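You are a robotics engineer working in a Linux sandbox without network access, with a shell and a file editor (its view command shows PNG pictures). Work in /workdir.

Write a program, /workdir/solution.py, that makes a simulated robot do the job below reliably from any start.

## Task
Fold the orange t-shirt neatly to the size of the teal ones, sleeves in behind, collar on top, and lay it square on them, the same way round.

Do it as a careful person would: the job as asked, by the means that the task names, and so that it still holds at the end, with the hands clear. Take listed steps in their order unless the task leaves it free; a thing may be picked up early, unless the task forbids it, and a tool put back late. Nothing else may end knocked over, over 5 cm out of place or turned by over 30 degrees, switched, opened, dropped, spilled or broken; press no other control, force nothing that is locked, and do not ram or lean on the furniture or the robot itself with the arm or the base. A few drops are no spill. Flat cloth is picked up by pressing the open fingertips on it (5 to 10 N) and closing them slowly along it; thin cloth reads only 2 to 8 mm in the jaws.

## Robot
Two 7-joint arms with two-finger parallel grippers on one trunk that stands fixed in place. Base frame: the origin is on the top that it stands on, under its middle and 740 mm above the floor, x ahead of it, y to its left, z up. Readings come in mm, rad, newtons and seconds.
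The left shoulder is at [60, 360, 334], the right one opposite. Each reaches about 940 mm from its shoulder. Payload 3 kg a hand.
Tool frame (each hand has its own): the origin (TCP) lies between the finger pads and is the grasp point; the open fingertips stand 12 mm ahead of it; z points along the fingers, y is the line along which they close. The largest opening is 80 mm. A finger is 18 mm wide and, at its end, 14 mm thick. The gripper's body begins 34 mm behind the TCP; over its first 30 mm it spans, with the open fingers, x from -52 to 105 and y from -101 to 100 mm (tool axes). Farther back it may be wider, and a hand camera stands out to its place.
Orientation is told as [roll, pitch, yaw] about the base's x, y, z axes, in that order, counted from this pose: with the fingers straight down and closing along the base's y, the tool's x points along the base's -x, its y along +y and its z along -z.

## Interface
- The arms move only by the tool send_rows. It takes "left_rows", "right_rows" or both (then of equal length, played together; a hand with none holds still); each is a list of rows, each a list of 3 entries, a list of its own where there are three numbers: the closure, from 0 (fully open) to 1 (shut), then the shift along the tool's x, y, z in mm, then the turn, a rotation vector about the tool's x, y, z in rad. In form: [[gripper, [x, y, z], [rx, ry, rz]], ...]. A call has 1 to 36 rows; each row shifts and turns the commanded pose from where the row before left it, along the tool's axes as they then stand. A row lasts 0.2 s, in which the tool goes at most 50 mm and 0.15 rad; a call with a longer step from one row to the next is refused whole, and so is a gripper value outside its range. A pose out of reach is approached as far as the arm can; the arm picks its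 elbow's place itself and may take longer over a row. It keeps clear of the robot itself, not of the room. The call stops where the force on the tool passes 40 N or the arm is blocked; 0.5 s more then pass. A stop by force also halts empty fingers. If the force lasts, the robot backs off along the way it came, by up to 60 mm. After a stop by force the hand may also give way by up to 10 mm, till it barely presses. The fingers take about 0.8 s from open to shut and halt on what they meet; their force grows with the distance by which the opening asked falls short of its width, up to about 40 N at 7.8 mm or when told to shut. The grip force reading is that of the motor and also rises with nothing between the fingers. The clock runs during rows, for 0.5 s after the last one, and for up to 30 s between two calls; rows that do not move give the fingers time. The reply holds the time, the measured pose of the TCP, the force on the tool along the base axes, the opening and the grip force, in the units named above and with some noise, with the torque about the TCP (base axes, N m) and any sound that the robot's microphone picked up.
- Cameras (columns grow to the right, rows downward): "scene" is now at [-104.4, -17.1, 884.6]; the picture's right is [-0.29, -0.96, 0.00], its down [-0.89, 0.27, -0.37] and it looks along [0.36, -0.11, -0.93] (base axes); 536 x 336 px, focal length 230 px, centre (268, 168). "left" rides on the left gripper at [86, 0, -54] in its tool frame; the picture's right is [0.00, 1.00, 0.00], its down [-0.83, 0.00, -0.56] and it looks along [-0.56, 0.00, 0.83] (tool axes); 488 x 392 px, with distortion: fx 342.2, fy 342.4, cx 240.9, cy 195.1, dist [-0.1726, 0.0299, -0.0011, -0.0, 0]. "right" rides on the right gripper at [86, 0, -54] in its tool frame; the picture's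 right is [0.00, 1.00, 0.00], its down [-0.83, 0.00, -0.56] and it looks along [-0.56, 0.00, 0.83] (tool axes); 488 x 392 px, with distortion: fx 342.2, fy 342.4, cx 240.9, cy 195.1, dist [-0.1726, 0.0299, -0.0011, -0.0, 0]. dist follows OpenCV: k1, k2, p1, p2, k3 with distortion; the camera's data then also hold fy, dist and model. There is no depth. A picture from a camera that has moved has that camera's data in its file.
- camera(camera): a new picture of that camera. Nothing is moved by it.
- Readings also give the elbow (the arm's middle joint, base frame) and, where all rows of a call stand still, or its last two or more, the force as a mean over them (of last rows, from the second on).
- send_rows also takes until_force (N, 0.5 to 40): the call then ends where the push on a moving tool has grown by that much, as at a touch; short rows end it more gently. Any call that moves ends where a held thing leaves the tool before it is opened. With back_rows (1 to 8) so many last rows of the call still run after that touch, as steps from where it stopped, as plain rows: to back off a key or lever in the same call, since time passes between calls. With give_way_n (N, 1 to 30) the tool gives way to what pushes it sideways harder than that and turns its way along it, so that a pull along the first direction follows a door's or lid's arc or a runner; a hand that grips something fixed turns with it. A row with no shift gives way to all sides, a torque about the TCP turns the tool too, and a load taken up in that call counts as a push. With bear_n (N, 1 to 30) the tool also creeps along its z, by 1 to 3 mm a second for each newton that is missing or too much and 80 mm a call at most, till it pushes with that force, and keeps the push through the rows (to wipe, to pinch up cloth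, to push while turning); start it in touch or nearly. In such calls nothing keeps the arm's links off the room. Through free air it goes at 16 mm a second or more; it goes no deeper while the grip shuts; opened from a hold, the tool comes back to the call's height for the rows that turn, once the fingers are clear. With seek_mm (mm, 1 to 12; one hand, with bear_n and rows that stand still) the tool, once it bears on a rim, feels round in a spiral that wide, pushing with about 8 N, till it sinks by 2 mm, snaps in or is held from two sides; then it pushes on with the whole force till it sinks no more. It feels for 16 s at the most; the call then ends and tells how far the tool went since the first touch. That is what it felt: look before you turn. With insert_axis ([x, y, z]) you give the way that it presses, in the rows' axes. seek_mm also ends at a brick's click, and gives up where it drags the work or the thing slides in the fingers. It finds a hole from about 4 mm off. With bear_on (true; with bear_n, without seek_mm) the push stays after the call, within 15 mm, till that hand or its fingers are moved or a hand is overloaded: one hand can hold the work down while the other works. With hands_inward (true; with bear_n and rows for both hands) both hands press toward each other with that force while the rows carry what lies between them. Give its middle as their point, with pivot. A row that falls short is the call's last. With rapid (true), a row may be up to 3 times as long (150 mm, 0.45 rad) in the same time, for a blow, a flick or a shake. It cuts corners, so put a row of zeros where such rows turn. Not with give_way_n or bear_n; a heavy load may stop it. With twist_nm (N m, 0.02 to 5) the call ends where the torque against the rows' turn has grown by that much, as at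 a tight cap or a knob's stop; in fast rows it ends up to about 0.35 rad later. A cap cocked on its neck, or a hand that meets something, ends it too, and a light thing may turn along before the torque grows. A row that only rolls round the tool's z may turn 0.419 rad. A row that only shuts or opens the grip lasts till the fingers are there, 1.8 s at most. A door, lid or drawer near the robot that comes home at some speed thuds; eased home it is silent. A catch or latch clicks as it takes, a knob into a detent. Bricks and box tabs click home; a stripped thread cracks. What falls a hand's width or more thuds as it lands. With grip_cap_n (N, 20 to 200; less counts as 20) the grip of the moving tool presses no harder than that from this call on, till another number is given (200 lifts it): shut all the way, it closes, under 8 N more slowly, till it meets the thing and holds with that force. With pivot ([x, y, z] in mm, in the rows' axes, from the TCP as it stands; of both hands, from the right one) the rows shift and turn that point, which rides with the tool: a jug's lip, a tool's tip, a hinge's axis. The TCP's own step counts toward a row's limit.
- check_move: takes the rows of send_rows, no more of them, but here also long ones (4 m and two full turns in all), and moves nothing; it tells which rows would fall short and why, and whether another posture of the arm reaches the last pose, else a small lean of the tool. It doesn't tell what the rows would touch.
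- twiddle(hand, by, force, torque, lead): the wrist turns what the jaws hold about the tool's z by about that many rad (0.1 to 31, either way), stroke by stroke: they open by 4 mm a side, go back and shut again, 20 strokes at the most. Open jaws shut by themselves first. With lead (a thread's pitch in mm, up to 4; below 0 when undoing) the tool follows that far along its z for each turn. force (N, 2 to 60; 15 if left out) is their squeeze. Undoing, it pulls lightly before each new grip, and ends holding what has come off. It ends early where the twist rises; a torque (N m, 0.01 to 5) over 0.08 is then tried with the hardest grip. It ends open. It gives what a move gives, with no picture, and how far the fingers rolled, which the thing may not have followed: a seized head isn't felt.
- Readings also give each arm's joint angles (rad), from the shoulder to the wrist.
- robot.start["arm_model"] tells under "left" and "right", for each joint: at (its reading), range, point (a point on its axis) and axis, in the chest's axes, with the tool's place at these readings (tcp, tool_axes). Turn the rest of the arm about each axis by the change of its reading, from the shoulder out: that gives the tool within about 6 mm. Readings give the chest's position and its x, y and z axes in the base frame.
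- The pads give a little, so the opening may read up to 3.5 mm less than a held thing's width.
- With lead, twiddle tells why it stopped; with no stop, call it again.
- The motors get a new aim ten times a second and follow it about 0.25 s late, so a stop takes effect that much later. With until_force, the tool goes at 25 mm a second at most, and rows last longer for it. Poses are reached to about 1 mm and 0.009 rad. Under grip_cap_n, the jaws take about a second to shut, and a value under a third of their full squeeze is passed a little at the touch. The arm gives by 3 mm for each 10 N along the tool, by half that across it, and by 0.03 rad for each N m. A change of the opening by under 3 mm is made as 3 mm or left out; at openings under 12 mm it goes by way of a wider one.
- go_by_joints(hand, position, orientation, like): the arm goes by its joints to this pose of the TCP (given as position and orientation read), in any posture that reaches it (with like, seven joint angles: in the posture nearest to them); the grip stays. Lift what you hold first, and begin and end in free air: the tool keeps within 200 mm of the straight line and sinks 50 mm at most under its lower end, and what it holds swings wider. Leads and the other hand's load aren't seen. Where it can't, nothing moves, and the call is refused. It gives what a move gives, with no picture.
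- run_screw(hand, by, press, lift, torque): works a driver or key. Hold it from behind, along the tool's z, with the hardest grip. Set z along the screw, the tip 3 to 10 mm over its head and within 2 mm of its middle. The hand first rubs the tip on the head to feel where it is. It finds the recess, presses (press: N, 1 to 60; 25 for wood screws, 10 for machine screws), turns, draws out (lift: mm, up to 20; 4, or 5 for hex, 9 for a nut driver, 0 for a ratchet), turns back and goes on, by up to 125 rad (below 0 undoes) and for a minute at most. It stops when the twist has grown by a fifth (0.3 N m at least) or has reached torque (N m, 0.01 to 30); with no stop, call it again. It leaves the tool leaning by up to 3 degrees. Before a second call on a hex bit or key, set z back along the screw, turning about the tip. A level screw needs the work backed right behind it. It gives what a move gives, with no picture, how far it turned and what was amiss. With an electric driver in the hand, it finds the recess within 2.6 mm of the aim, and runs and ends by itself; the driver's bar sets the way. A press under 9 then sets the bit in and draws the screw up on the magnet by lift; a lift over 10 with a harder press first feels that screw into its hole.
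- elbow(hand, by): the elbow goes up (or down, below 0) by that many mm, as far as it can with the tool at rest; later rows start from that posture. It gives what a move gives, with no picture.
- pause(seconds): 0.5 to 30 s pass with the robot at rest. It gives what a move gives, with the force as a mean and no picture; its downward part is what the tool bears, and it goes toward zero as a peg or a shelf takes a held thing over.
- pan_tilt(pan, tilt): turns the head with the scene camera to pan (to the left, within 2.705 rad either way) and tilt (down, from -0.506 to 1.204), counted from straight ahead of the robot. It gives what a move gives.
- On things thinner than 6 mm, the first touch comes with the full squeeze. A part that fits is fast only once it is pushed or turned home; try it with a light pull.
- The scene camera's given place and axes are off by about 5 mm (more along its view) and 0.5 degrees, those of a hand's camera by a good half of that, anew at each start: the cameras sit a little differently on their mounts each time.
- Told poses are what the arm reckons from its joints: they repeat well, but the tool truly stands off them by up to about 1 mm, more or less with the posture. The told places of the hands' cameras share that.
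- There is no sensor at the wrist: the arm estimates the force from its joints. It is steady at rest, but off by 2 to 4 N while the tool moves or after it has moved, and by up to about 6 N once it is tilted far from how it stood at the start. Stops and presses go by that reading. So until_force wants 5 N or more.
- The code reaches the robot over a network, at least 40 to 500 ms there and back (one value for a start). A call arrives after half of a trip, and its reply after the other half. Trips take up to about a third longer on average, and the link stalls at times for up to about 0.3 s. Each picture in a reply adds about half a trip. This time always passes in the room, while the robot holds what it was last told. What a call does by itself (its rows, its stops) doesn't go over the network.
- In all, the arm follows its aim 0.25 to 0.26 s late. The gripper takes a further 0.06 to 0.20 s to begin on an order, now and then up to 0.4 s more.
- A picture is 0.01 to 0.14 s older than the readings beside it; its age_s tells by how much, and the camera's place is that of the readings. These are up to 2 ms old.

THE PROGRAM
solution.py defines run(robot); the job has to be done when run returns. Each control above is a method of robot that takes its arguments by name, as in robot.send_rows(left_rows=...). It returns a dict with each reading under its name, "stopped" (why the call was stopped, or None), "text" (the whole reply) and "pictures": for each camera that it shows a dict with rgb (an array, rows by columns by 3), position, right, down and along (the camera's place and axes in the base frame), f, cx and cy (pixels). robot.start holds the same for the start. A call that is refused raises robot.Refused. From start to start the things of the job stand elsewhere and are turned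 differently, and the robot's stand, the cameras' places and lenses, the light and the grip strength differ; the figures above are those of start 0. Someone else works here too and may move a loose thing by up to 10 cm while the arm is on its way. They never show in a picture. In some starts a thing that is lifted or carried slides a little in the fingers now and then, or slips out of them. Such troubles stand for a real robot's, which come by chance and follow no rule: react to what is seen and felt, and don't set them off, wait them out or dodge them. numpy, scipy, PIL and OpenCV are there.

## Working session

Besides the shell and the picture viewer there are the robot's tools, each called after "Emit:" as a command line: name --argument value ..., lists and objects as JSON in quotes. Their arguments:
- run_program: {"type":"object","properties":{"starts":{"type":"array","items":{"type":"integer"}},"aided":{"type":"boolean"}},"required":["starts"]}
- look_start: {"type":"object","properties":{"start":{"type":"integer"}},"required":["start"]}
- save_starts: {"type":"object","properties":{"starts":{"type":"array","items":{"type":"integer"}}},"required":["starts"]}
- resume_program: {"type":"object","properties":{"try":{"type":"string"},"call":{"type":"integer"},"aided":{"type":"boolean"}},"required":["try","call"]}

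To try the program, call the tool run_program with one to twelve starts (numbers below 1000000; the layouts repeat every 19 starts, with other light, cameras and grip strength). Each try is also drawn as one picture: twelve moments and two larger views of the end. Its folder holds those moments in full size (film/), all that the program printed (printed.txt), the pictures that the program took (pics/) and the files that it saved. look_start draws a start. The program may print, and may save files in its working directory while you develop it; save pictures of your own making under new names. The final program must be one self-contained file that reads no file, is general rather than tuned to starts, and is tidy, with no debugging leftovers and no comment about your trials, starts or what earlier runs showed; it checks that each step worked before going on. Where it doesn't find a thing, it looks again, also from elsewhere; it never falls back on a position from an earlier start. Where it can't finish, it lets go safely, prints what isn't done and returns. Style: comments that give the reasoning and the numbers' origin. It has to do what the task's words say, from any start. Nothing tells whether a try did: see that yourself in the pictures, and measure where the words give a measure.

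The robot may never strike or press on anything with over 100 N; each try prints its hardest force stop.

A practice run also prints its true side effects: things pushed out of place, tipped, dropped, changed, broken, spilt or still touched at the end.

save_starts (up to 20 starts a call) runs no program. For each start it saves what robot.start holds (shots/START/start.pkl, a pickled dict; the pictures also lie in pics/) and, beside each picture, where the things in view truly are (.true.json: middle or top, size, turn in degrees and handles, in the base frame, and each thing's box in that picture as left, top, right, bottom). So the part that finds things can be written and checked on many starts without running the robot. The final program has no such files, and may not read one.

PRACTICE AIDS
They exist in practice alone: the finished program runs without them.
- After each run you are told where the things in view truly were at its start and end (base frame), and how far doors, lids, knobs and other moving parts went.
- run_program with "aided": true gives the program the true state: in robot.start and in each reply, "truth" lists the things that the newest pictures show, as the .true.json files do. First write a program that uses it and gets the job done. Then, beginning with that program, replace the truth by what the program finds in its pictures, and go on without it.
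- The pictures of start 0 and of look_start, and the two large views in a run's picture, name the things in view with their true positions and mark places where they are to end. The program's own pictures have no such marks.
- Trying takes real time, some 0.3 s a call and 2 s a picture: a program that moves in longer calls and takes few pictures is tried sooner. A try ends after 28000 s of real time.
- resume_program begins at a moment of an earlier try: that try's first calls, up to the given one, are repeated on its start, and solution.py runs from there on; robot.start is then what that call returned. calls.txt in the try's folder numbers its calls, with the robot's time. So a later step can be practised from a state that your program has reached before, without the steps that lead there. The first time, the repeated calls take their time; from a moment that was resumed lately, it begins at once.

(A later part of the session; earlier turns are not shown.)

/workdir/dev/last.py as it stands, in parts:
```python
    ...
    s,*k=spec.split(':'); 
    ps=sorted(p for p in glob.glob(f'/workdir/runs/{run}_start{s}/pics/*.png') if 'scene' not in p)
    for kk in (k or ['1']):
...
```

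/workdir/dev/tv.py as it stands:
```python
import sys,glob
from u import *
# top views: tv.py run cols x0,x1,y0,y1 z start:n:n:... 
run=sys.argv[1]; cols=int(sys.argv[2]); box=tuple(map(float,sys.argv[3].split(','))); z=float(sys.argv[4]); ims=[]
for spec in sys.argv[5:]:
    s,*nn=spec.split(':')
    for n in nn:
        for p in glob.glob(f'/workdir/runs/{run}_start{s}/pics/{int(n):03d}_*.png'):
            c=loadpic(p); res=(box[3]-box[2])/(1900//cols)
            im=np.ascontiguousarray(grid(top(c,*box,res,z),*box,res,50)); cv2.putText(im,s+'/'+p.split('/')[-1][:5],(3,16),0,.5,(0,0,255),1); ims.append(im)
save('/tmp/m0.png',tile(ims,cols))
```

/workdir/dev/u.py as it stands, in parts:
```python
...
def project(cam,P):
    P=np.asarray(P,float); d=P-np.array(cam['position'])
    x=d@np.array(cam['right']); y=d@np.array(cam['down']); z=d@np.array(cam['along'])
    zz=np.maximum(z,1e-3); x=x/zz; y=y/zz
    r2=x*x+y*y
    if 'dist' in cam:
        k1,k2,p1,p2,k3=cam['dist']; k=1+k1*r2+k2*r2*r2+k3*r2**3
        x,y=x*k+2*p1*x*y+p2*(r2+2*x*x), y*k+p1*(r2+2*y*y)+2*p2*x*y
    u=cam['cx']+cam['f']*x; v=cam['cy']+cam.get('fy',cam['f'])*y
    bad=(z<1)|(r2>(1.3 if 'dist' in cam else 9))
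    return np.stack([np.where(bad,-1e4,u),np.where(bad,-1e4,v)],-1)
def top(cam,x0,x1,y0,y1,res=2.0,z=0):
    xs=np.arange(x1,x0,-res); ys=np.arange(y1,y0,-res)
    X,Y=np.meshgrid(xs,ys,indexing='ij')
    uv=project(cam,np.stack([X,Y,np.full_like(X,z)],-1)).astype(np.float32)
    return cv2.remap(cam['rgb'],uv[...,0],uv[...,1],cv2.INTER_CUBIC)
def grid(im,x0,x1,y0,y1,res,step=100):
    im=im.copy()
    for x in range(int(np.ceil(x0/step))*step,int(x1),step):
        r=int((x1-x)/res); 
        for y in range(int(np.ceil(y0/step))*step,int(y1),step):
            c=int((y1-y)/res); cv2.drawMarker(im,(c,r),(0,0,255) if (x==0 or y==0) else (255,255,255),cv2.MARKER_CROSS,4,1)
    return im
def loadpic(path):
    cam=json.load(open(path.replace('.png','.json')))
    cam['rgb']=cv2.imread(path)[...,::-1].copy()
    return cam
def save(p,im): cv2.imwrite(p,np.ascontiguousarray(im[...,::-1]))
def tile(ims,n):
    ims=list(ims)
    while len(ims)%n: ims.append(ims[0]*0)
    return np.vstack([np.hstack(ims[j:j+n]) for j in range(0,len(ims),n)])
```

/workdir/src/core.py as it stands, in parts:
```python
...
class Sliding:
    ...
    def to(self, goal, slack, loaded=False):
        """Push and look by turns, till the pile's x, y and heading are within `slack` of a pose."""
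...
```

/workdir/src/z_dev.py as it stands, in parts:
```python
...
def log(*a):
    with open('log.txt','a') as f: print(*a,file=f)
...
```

View /tmp/m0.png

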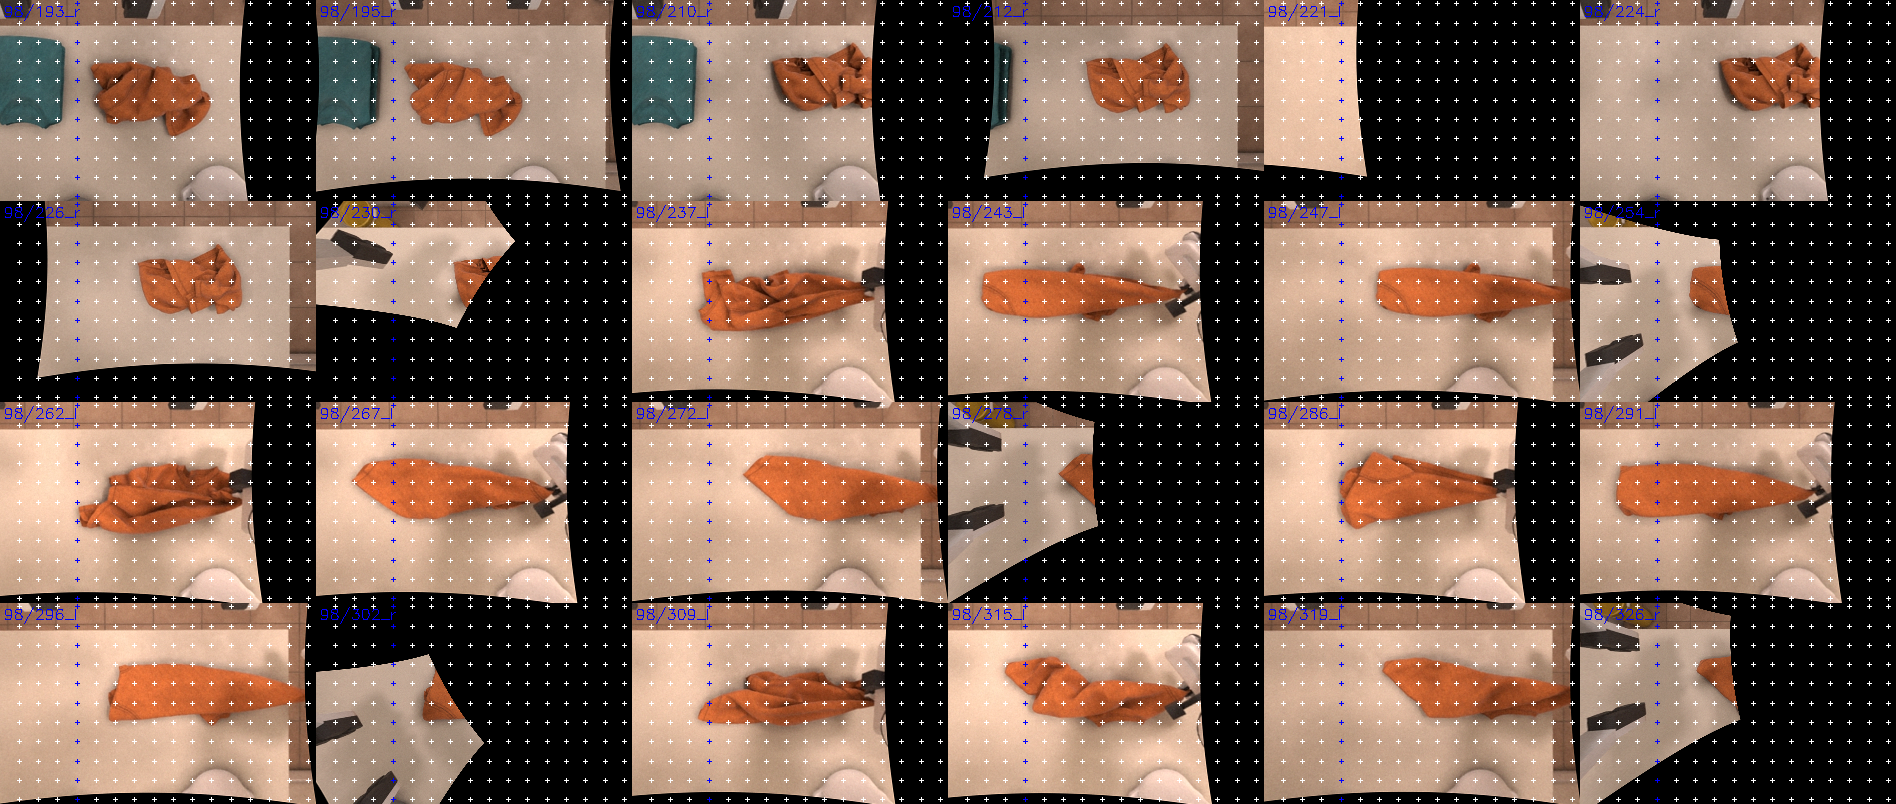

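```bash
cd /workdir/dev; cat > wv.py <<'E'
import sys,glob,re
from u import *
# wv.py run cols box z start:from:to[:cam] : all hand pictures from on high in a range
run=sys.argv[1]; cols=int(sys.argv[2]); box=tuple(map(float,sys.argv[3].split(','))); z=float(sys.argv[4]); ims=[]
for spec in sys.argv[5:]:
    s,a,b,*cam=spec.split(':')
    for p in sorted(glob.glob(f'/workdir/runs/{run}_start{s}/pics/*.png')):
        n=int(p.split('/')[-1][:3])
        if not int(a)<=n<=int(b) or 'scene' in p or (cam and cam[0] not in p.split('/')[-1]): continue
        c=loadpic(p)
        if c['position'][2]<300: continue
        res=(box[3]-box[2])/(1900//cols)
        im=top(c,*box,res,z); r,g,b_=[np.log(im[...,i]+4.) for i in range(3)]
        if ((r-g>.42)&(r-b_>.8)).sum()*res*res<8000: continue
        im=np.ascontiguousarray(grid(im,*box,res,100)); cv2.putText(im,s+'/'+p.split('/')[-1][:5],(3,16),0,.5,(0,0,255),1); ims.append(im)
save('/tmp/m0.png',tile(ims,cols))
E
python wv.py 068 4 120,520,-520,220 3 95:12:190
```

```text
(no output)
```

View /tmp/m0.png

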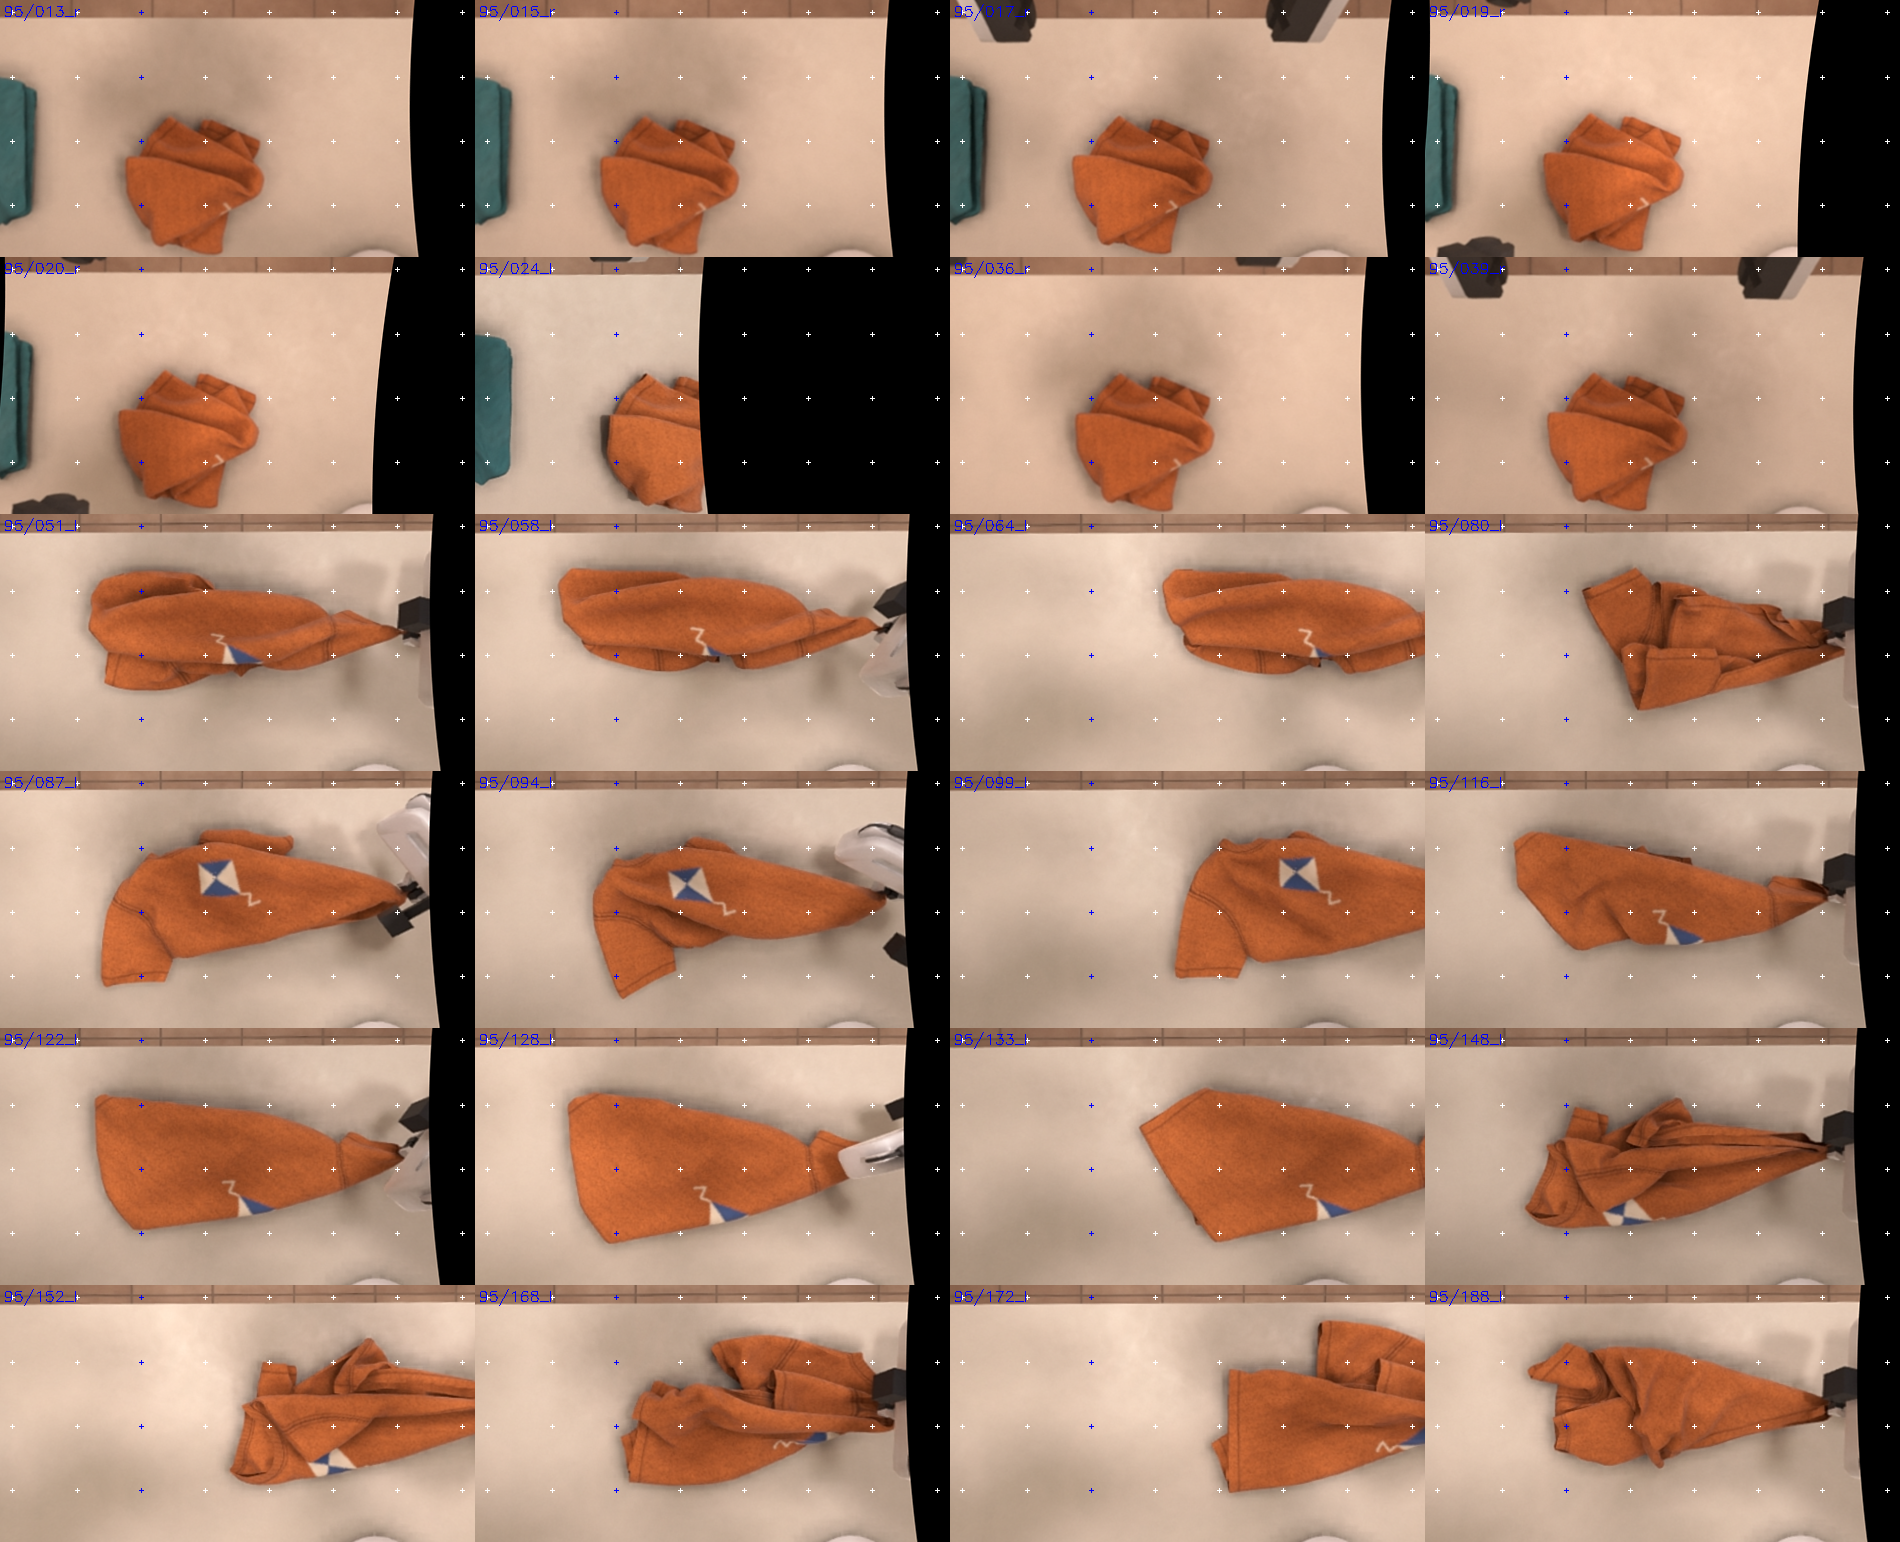

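```bash
cd /workdir/dev; cat sc.py; for s in 96 98 100 101 102 107 108 109 110 112; do echo $s $(ls ../runs/068_start$s/pics | grep png | sed 's/.png//;s/_right/r/;s/_left/l/;s/_scene/S/' | head -62| tail -n +9); done
```

```text
import sys,glob
import cv2,numpy as np
from u import tile,save
# scene crops: sc.py run cols x0,y0,x1,y1 start:first:last ...
run=sys.argv[1]; cols=int(sys.argv[2]); x0,y0,x1,y1=map(int,sys.argv[3].split(',')); ims=[]
for spec in sys.argv[4:]:
    s,a,b=spec.split(':')
    for p in sorted(glob.glob(f'/workdir/runs/{run}_start{s}/pics/*_scene.png')):
        n=int(p.split('/')[-1][:3])
        if int(a)<=n<=int(b):
            im=cv2.imread(p)[y0:y1,x0:x1]; k=1900/cols/(x1-x0)
            im=cv2.resize(im,None,fx=k,fy=k,interpolation=cv2.INTER_CUBIC); cv2.putText(im,f'{s}/{n}',(3,16),0,.5,(255,0,0),1); ims.append(im)
cv2.imwrite('/tmp/m0.png',tile(ims,cols))
96 016r 017r 021r 030l 034l 047r 053l 067r 072l 080r 082r 088r 092r 099l 101l 107r 111l 119l 127l 138l 140S 142r 145l 162S 175l 177l 179l 187l 195l 202l
98 018r 019r 022r 031l 035l 049r 055l 070r 075l 083r 085r 092r 095r 102l 104l 110r 114l 122l 131l 139l 147l 149S 151r 154l 171S 175S 179S 183S 184S 193r 195r 207l 210r 212r 221l 224r 226r 230r 237l 243l 247l 254r 262l 267l 272l 278r 286l 291l 296l 302r 309l 315l 319l 326r
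100 017r 018r 022l 031l 034r 037r 040r 050l 054l 067r 073l 088r 092l 100r 102r 108r 111r 118l 120l 126r 136l 138S 140r 143l 160S 164S 176l 178l 180l 188l
101 017r 018r 022r 031l 035l 048r 054l 068r 073l 081r 083r 089r 092r 100l 102l 108r 112l 120l 129l 131S 133r 136l 154S 158S 172l 174l 177l 184l
102 017r 019r 021r 024r 033l 040l 044l 057r 063l 078r 083l 091r 093r 099r 102r 110l 112l 118r 121l 130l 138l 146l 154l 156S 158r 161l 177S 181S 195l 197l 199l 203r 206l 219l 223r 225r 234l 237r 239r 242r 251S 258r 260r 272r 274r 278l 280l
107 016r 018r 019r 023l 047l 051r 053r 056r 065l 072l 076l 088r 094l 107r 112l 119r 121r 127r 130r 138l 140l 146r 155l 163l 165S 167r 170l 187S 201l 203l 205l 213l 220l
108 017r 018r 022r 030l 034l 047r 053l 068r 073l 080r 082r 089r 092r 099l 101l 107r 111l 119l 127l 129S 131r 134l 151S 163l 165l 167l 175l 183l 190l 198l
109 017r 020r 021r 025r 036l 040l 053r 059l 074r 079l 087r 089r 095r 098r 105l 108l 110l 116r 119l 128l 136l 144l 152l 154S 156r 159l 177S 181S 194l 196l 198l 202r 205l 219l 222r 224r 233l 236r 238r 241r 250l 255l 261r 270l 274l 280r 288l 294l 298l 304r 312l 318l 322l 328r
110 017r 021r 022r 026r 035l 039l 053r 059l 075r 080l 088r 091r 097r 100r 109l 111l 117r 120l 128l 137l 145l 153l 161l 169l 171S 173r 176l 192S 196S 210l 212l 214l 222l 229l 237l 239l 247l 254l 262l 269l 277l 284l 291l 299l 306l 314l 321l 337l
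112 017r 021r 022r 026r 036l 040l 054r 060l 076r 081l 088r 090r 097r 100r 107l 109l 115r 119l 127l 135l 143l 151l 153S 155r 158l 175S 179S 183S 187S 191S 192S 201r 203r 215l 218r 221r 229l 233r 235r 238r 247l 252l 257l 263r 271l 276l 281l 287r 295l 300l 305l 311r 320l 324l
```

```bash
cd /workdir/dev; python tv.py 068 5 20,520,-390,230 3 98:70:92:110 112:76:97 112:115 102:78:99:118 109:74:95:116 96:67:88:107 108:68:89:107 101:68:108; cp /tmp/m0.png /tmp/m1.png; python sc.py 068 6 180,50,290,190 98:170:184 112:170:192 102:170:182 109:170:182 96:160:163 108:150:152 101:150:160 100:159:165
```

```text
(no output)
```

View /tmp/m1.png

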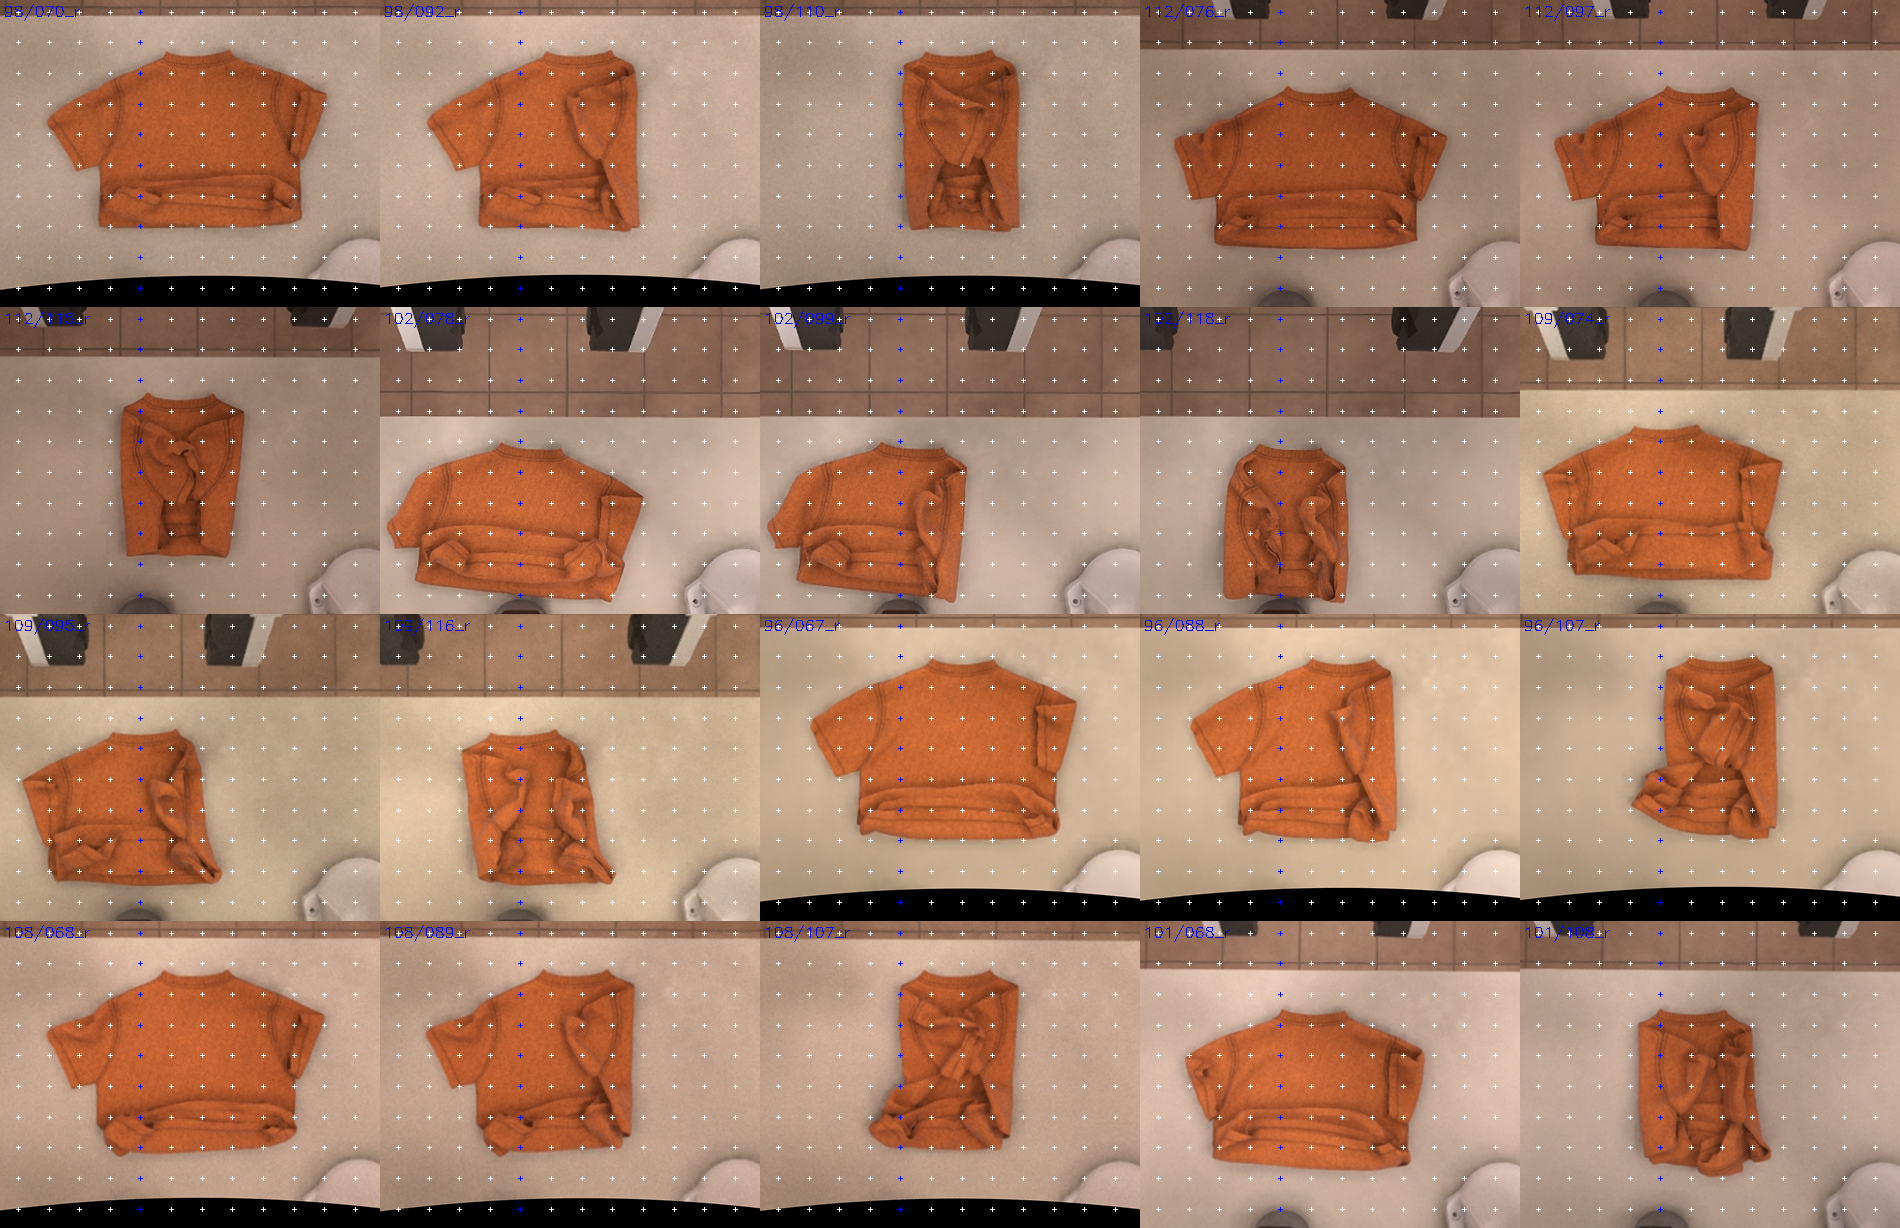

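View /tmp/m0.png

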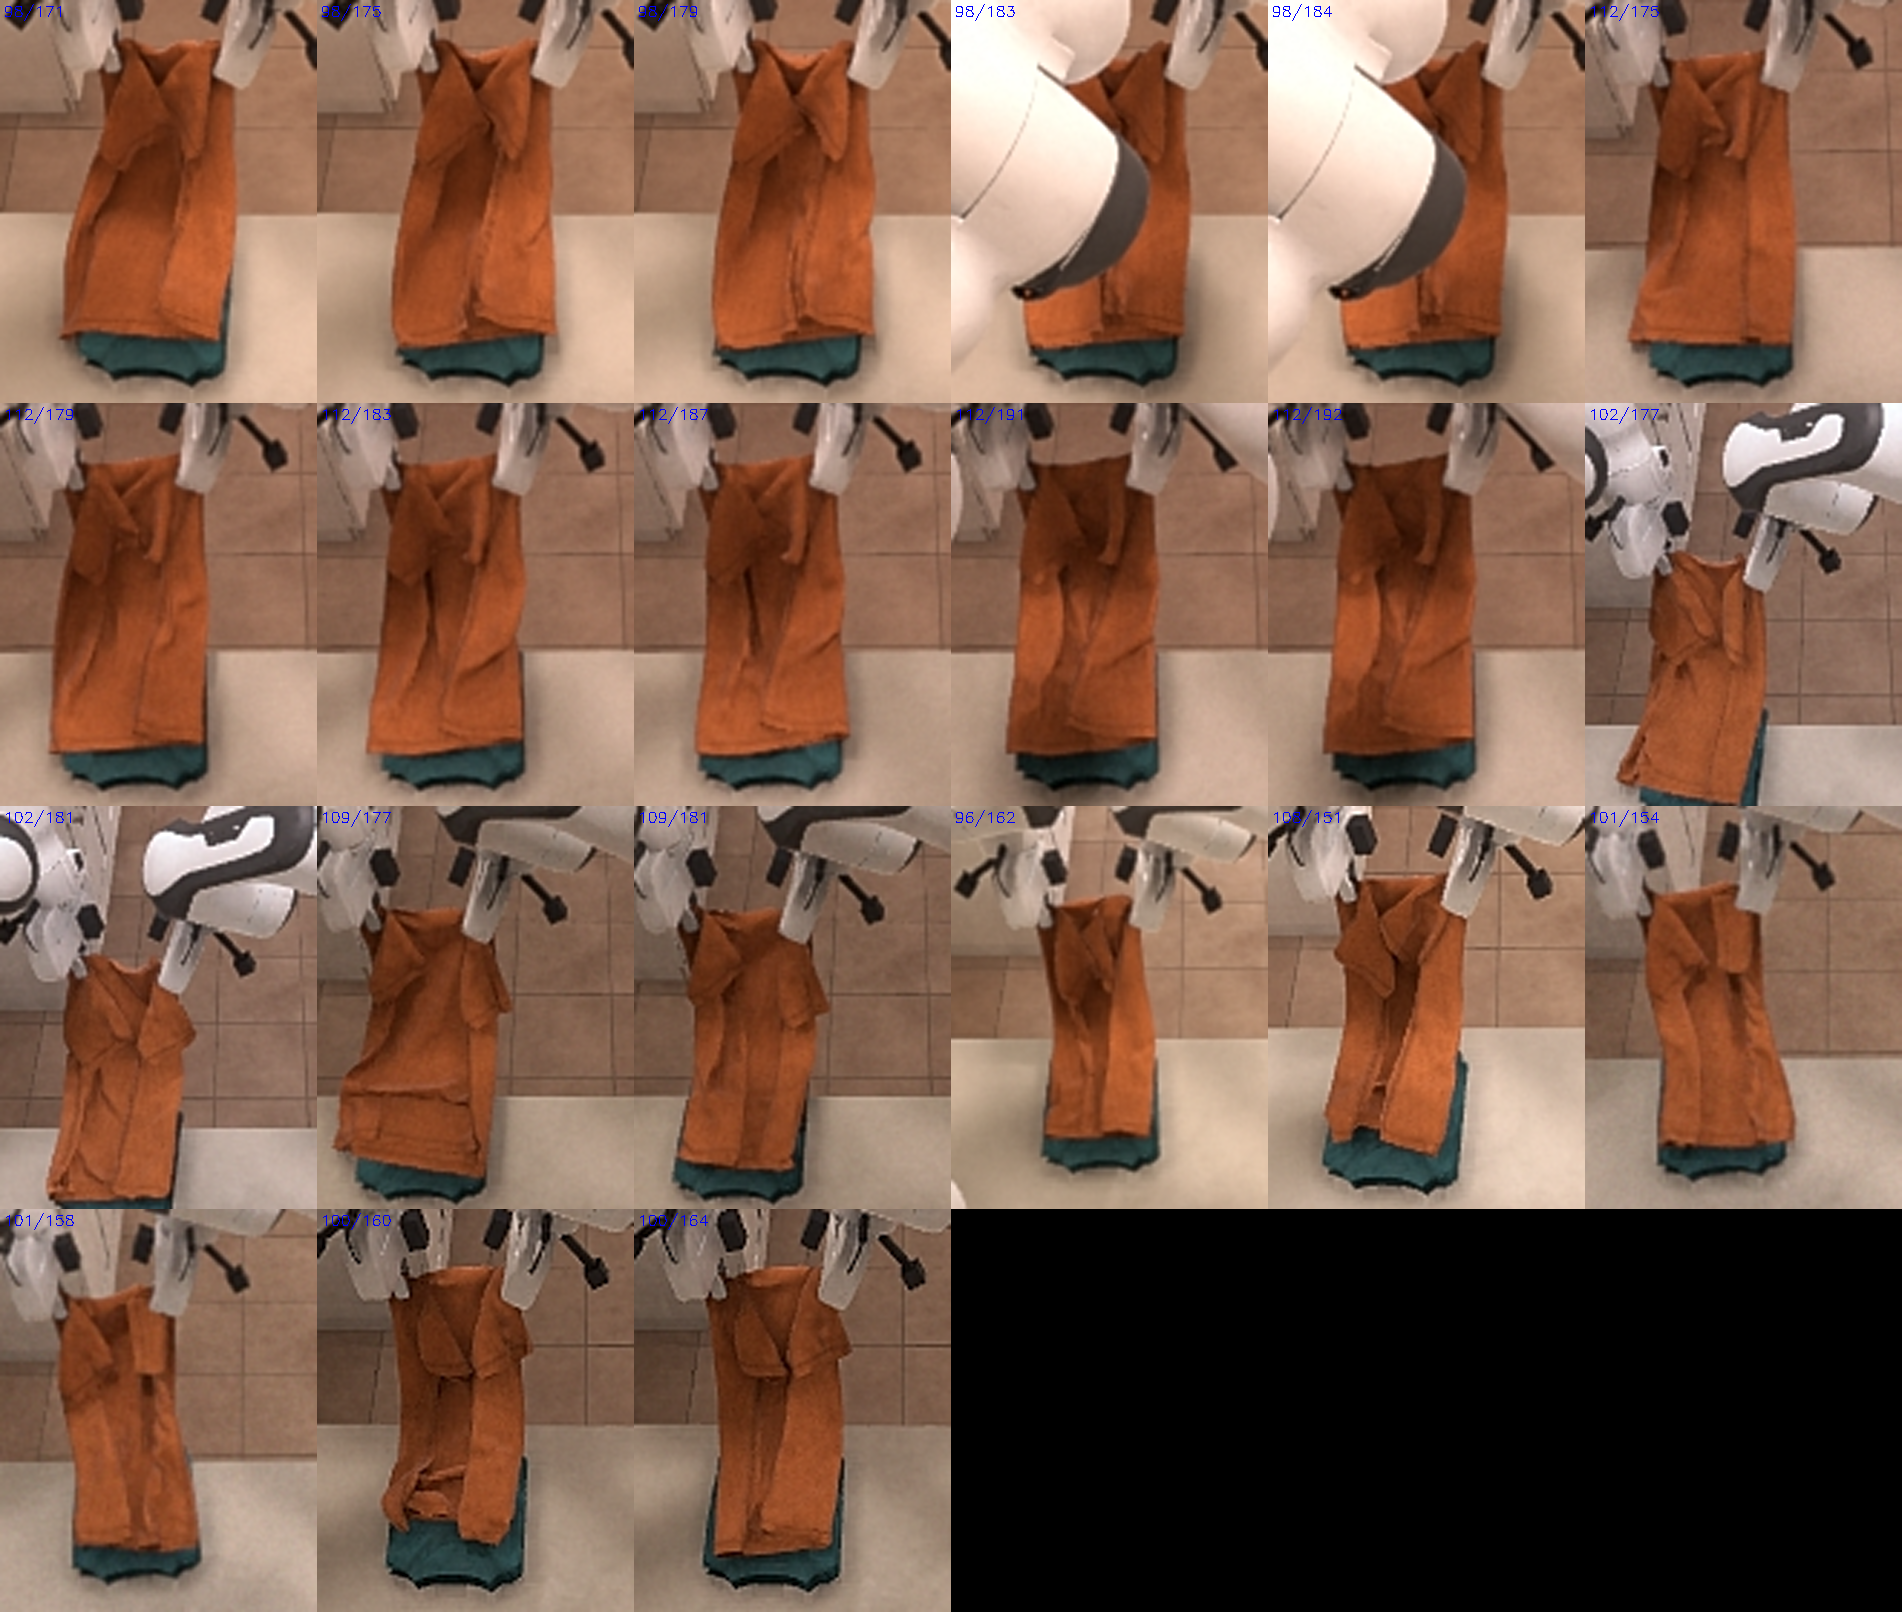

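```bash
cd /workdir/dev; cat > cv.py <<'E'
import sys,glob,re
from u import *
# cv.py run cols start:n:n... : raw crops round the orange shirt
run=sys.argv[1]; cols=int(sys.argv[2]); ims=[]
for spec in sys.argv[3:]:
    s,*k=spec.split(':')
    for kk in k:
      for p in glob.glob(f'/workdir/runs/{run}_start{s}/pics/{int(kk):03d}_*.png'):
        c=loadpic(p)
        im=c['rgb']; r,g,b=[np.log(im[...,i]+4.) for i in range(3)]; m=(r-g>.42)&(r-b>.8)
        yy,xx=np.nonzero(m); cy,cx=int(np.median(yy)),int(np.median(xx))
        cy=np.clip(cy,120,im.shape[0]-120); cx=np.clip(cx,120,im.shape[1]-120)
        o=cv2.resize(im[cy-120:cy+120,cx-120:cx+120],(1900//cols,)*2,interpolation=cv2.INTER_CUBIC); o=np.ascontiguousarray(o)
        cv2.putText(o,s+'/'+p.split('/')[-1][:5],(3,16),0,.6,(0,0,255),2); ims.append(o)
save('/tmp/m0.png',tile(ims,cols))
E
python cv.py 068 3 102:195:197:199 109:194:196:198; cd ../runs; head -c 600 068_start104/calls.txt; grep -n -B30 -m1 TROUBLE 068_start104/log.txt | cut -c1-200 | tail -14;  grep -E "^(pile|route|==|ATTEMPT|REFUSED|CANT)|stop|force" 068_start110/log.txt | tail -52 | cut -c1-230
```

```text
1 1.1 s pan_tilt
2 2.7 s send_rows
3 4.7 s go_by_joints
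4 6.9 s go_by_joints
5 6.9 s camera
6 8.8 s go_by_joints
7 8.9 s camera
8 11.2 s go_by_joints
9 14.0 s go_by_joints
10 14.0 s camera
11 14.1 s camera
12 14.3 s camera
13 15.5 s go_by_joints
14 15.5 s camera
15 17.9 s go_by_joints
16 17.9 s camera
17 18.1 s camera
18 21.5 s go_by_joints
19 23.6 s go_by_joints
20 23.7 s camera
21 26.0 s go_by_joints
22 26.1 s check_move
23 27.6 s send_rows
24 29.4 s send_rows
25 31.0 s send_rows
26 32.9 s go_by_joints
27 32.9 s camera
28 33.1 s camera
29 34.3 s send_rows
30 35.1 s send_rows
31 36.3 s send_r9-jump t=15.5 r=20 r [376   0 380] F2 g80.0 u6 q[0.3 0.1 0.4 1.8 0.3 1.7 0.7] 
10-jump t=17.9 r=22 r [344  34 381] F-0 g80.0 u3 q[ 1.3  0.1 -0.2  1.7 -0.2  1.8 -0.5] 
11-trim [3.90496954 0.02040802]
12-jump t=21.5 r=27 r [ 440 -480  320] F-1 g80.0 u-142 q[-0.3 -0.5 -0.   2.5  0.   1.1 -0.8] 
13-jump t=23.6 r=29 l [413 244 400] F1 g80.0 u-65 q[ 0.3 -0.2 -0.1  2.   0.1  1.9  0.2] 
14-pile [307.93, 243.95, -0.03] goal [310.0, 355.0, -0.03] 217.0 179.0
15-route 959 [('l', 2, 0.45, 0, 45, [263.17, 248.61, -0.18]), ('l', 1, 0.45, 0, 45, [274.47, 292.17, -0.33]), ('l', 1, 0.45, 0, 69, [290.09, 359.61, -0.13])]
16-jump t=26.0 r=33 l [446 218 125] F1 g80.0 u45 q[0.3 0.2 0.1 2.4 0.1 1.  0.2] 
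17-send t=27.6 r=35 l [445 218   6] F2 g80.0 u131 q[0.3 0.5 0.1 2.3 0.1 0.8 0.2] 
18-send t=29.4 r=38 l [364 208   6] F0 g80.0 u98 q[0.3 0.4 0.1 2.6 0.1 0.6 0.1] 
19-send t=31.0 r=41 l [388 204 125] F0 g80.0 u11 q[0.3 0.1 0.1 2.5 0.1 1.  0.1] 
20-jump t=32.9 r=43 l [380 245 400] F1 g80.0 u-94 q[ 0.3 -0.3 -0.1  2.1  0.1  1.8  0.3] 
21-pile [252.23, 242.79, -0.1] goal [310.0, 355.0, -0.03] 217.0 178.0
22:TROUBLE there is no way to slide the pile 
pile [348.17, 531.29, 0.01] goal [335.0, 201.1, -0.03] 213.0 175.0
route 530 [('l', 3, 0.45, 0, 330, [345.38, 201.01, -0.03])]
pile [348.36, 362.92, 0.04] goal [335.0, 201.1, -0.03] 212.0 175.0
route 363 [('l', 3, 0.45, 0, 162, [345.56, 200.92, -0.07])]
pile [365.02, 195.03, -0.0] goal [335.0, 201.1, -0.03] 212.0 176.0
route 231 [('l', 2, 0.45, 0, 30, [335.03, 194.87, 0.02])]
pile [332.71, 192.63, 0.05] goal [335.0, 201.1, -0.03] 220.0 174.0
== beside
SHUT 3.0 left joints allow a turn about the tool's z of: [3.665, -3.665] | stops so far: 1, the hardest at 40 N
SHUT 3.6 right joints allow a turn about the tool's z of: [4.189, -1.396] | stops so far: 1, the hardest at 40 N
ATTEMPT 0 362.6 []
pile [332.71, 192.63, 0.05] goal [169.65, 558.73, -0.13] 220.0 174.0
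route 950 [('l', 1, 0.45, 0, 373, [287.69, 562.86, 0.2]), ('l', 2, 0.45, 0, 118, [169.65, 558.73, -0.13])]
pile [340.88, 389.39, 0.15] goal [169.65, 558.73, -0.13] 228.0 190.0
route 737 [('l', 1, 0.45, 0, 173, [314.93, 560.5, 0.15]), ('l', 2, 0.45, 0, 145, [169.65, 558.73, -0.13])]
pile [342.94, 557.13, 0.17] goal [169.65, 558.73, -0.13] 225.0 191.0
route 380 [('l', 2, 0.45, 0, 173, [169.79, 552.97, -0.13])]
send t=396.9 r=2199 l [411 549  17] F1 g79.9 u110 q[-0.3  0.4 -0.1  2.4 -0.2  0.7 -0.2] stopped in row 8 (left hand): the force on the tool passed its limit at 40 N (the readings
pile [325.29, 551.65, 0.07] goal [169.65, 558.73, -0.13] 261.0 191.0
route 357 [('l', 2, 0.45, 0, 156, [169.66, 551.28, -0.07])]
send t=411.6 r=2231 l [406 550  22] F-1 g79.9 u101 q[-0.3  0.4 -0.1  2.4 -0.2  0.7 -0.2] stopped in row 7 (left hand): the force on the tool passed its limit at 52 N (the readings
pile [310.24, 549.14, 0.06] goal [169.65, 558.73, -0.13] 258.0 192.0
route 342 [('l', 2, 0.45, 0, 141, [169.61, 549.77, -0.07])]
send t=422.8 r=2268 l [398 547  24] F6 g79.9 u96 q[-0.4  0.4 -0.1  2.5 -0.2  0.7 -0.2] stopped in row 6 (left hand): the force on the tool passed its limit at 55 N (the readings
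pile [294.11, 548.33, 0.07] goal [169.65, 558.73, -0.13] 259.0 192.0
route 330 [('l', 2, 0.45, 0, 125, [169.45, 551.81, -0.13])]
send t=433.4 r=2302 l [412 546  20] F-1 g79.9 u105 q[-0.3  0.4 -0.1  2.4 -0.2  0.7 -0.2] stopped in row 4 (left hand): the force on the tool passed its limit at 45 N (the readings
pile [283.66, 549.35, 0.06] goal [169.65, 558.73, -0.13] 259.0 192.0
route 317 [('l', 2, 0.45, 0, 114, [169.6, 549.97, -0.07])]
send t=443.7 r=2328 l [418 550  15] F1 g79.9 u120 q[-0.3  0.4 -0.2  2.4 -0.2  0.7 -0.2] stopped in row 3 (left hand): the force on the tool passed its limit at 40 N (the readings
pile [280.63, 546.88, 0.07] goal [169.65, 558.73, -0.13] 260.0 193.0
route 1268 [('l', 3, 0.45, 0, 45, [283.72, 501.99, 0.07]), ('l', 2, 0.45, 0, 45, [238.83, 498.89, 0.07]), ('l', 1, 0.45, 0, 63, [229.76, 561.52, 0.22]), ('l', 2, 0.45, 0, 60, [169.65, 558.73, -0.13])]
pile [294.13, 487.15, 0.16] goal [169.65, 558.73, -0.13] 271.0 191.0
route 996 [('l', 2, 0.45, 0, 45, [249.7, 479.99, 0.16]), ('l', 1, 0.45, 0, 81, [236.82, 559.86, 0.16]), ('l', 2, 0.45, 0, 67, [169.65, 558.73, -0.13])]
pile [232.8, 505.37, 0.43] goal [169.65, 558.73, -0.13] 235.0 198.0
route 1117 [('l', 3, 0.45, 0, 90, [257.69, 418.88, 0.13]), ('l', 1, 0.45, 0, 141, [239.35, 558.87, 0.13]), ('l', 2, 0.45, 0, 70, [169.65, 558.73, -0.13])]
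pile [269.96, 405.49, 0.19] goal [169.65, 558.73, -0.13] 230.0 192.0
route 1160 [('l', 3, 0.45, 0, 45, [275.03, 360.78, 0.04]), ('l', 1, 0.45, 0, 209, [236.05, 565.79, 0.34]), ('l', 2, 0.45, 0, 67, [169.65, 558.73, -0.13])]
pile [279.49, 343.93, 0.09] goal [169.65, 558.73, -0.13] 228.0 192.0
route 1154 [('l', 1, 0.45, 0, 45, [272.18, 388.33, 0.24]), ('l', 1, 0.45, 0, 179, [230.01, 562.11, 0.24]), ('l', 2, 0.45, 0, 60, [169.65, 558.73, -0.13])]
pile [276.95, 372.86, 0.21] goal [169.65, 558.73, -0.13] 229.0 193.0
route 867 [('l', 1, 0.45, 0, 193, [237.16, 561.49, 0.21]), ('l', 2, 0.45, 0, 68, [169.65, 558.73, -0.13])]
pile [232.24, 544.05, 0.18] goal [169.65, 558.73, -0.13] 219.0 194.0
route 718 [('l', 1, 0.45, 0, 17, [229.17, 560.47, 0.18]), ('l', 2, 0.45, 0, 60, [169.65, 558.73, -0.13])]
pile [232.04, 545.15, 0.18] goal [169.65, 558.73, -0.13] 219.0 194.0
route 830 [('l', 0, 0.3, 0.35, 100, [330.34, 563.12, 0.18]), ('l', 2, 0.45, 0, 161, [169.65, 558.73, -0.13])]
CANT left hand would fall short: row 2, 3, 4, 5, 6, 7 (row 2: joint 4 at its end (1 is at the shoulder); short by 63.0 mm and 0.0 rad; another posture of the arm reaches the last pose)
CANT left hand would fall short: row 2, 3, 4, 5, 6, 7, 8, 9, 10, 11 (row 2: joint 4 at its end (1 is at the shoulder); short by 63.0 mm and 0.0 rad; another posture of the arm reaches the last pose)
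CANT left hand would fall short: row 2, 3, 4, 5, 6, 7 (row 2: joint 4 at its end (1 is at the shoulder); short by 63.0 mm and 0.0 rad; another posture of the arm reaches the last pose)
CANT left hand would fall short: row 2, 3, 4, 5, 6, 7, 8, 9, 10 (row 2: joint 4 at its end (1 is at the shoulder); short by 63.0 mm and 0.0 rad; another posture of the arm reaches the last pose)
pile [232.04, 545.15, 0.18] goal [169.65, 558.73, -0.13] 219.0 194.0
route 1095 [('l', 3, 0.45, 0, 90, [248.22, 456.62, 0.18]), ('l', 1, 0.45, 0, 105, [229.26, 560.36, 0.18]), ('l', 2, 0.45, 0, 60, [169.65, 558.73, -0.13])]
```

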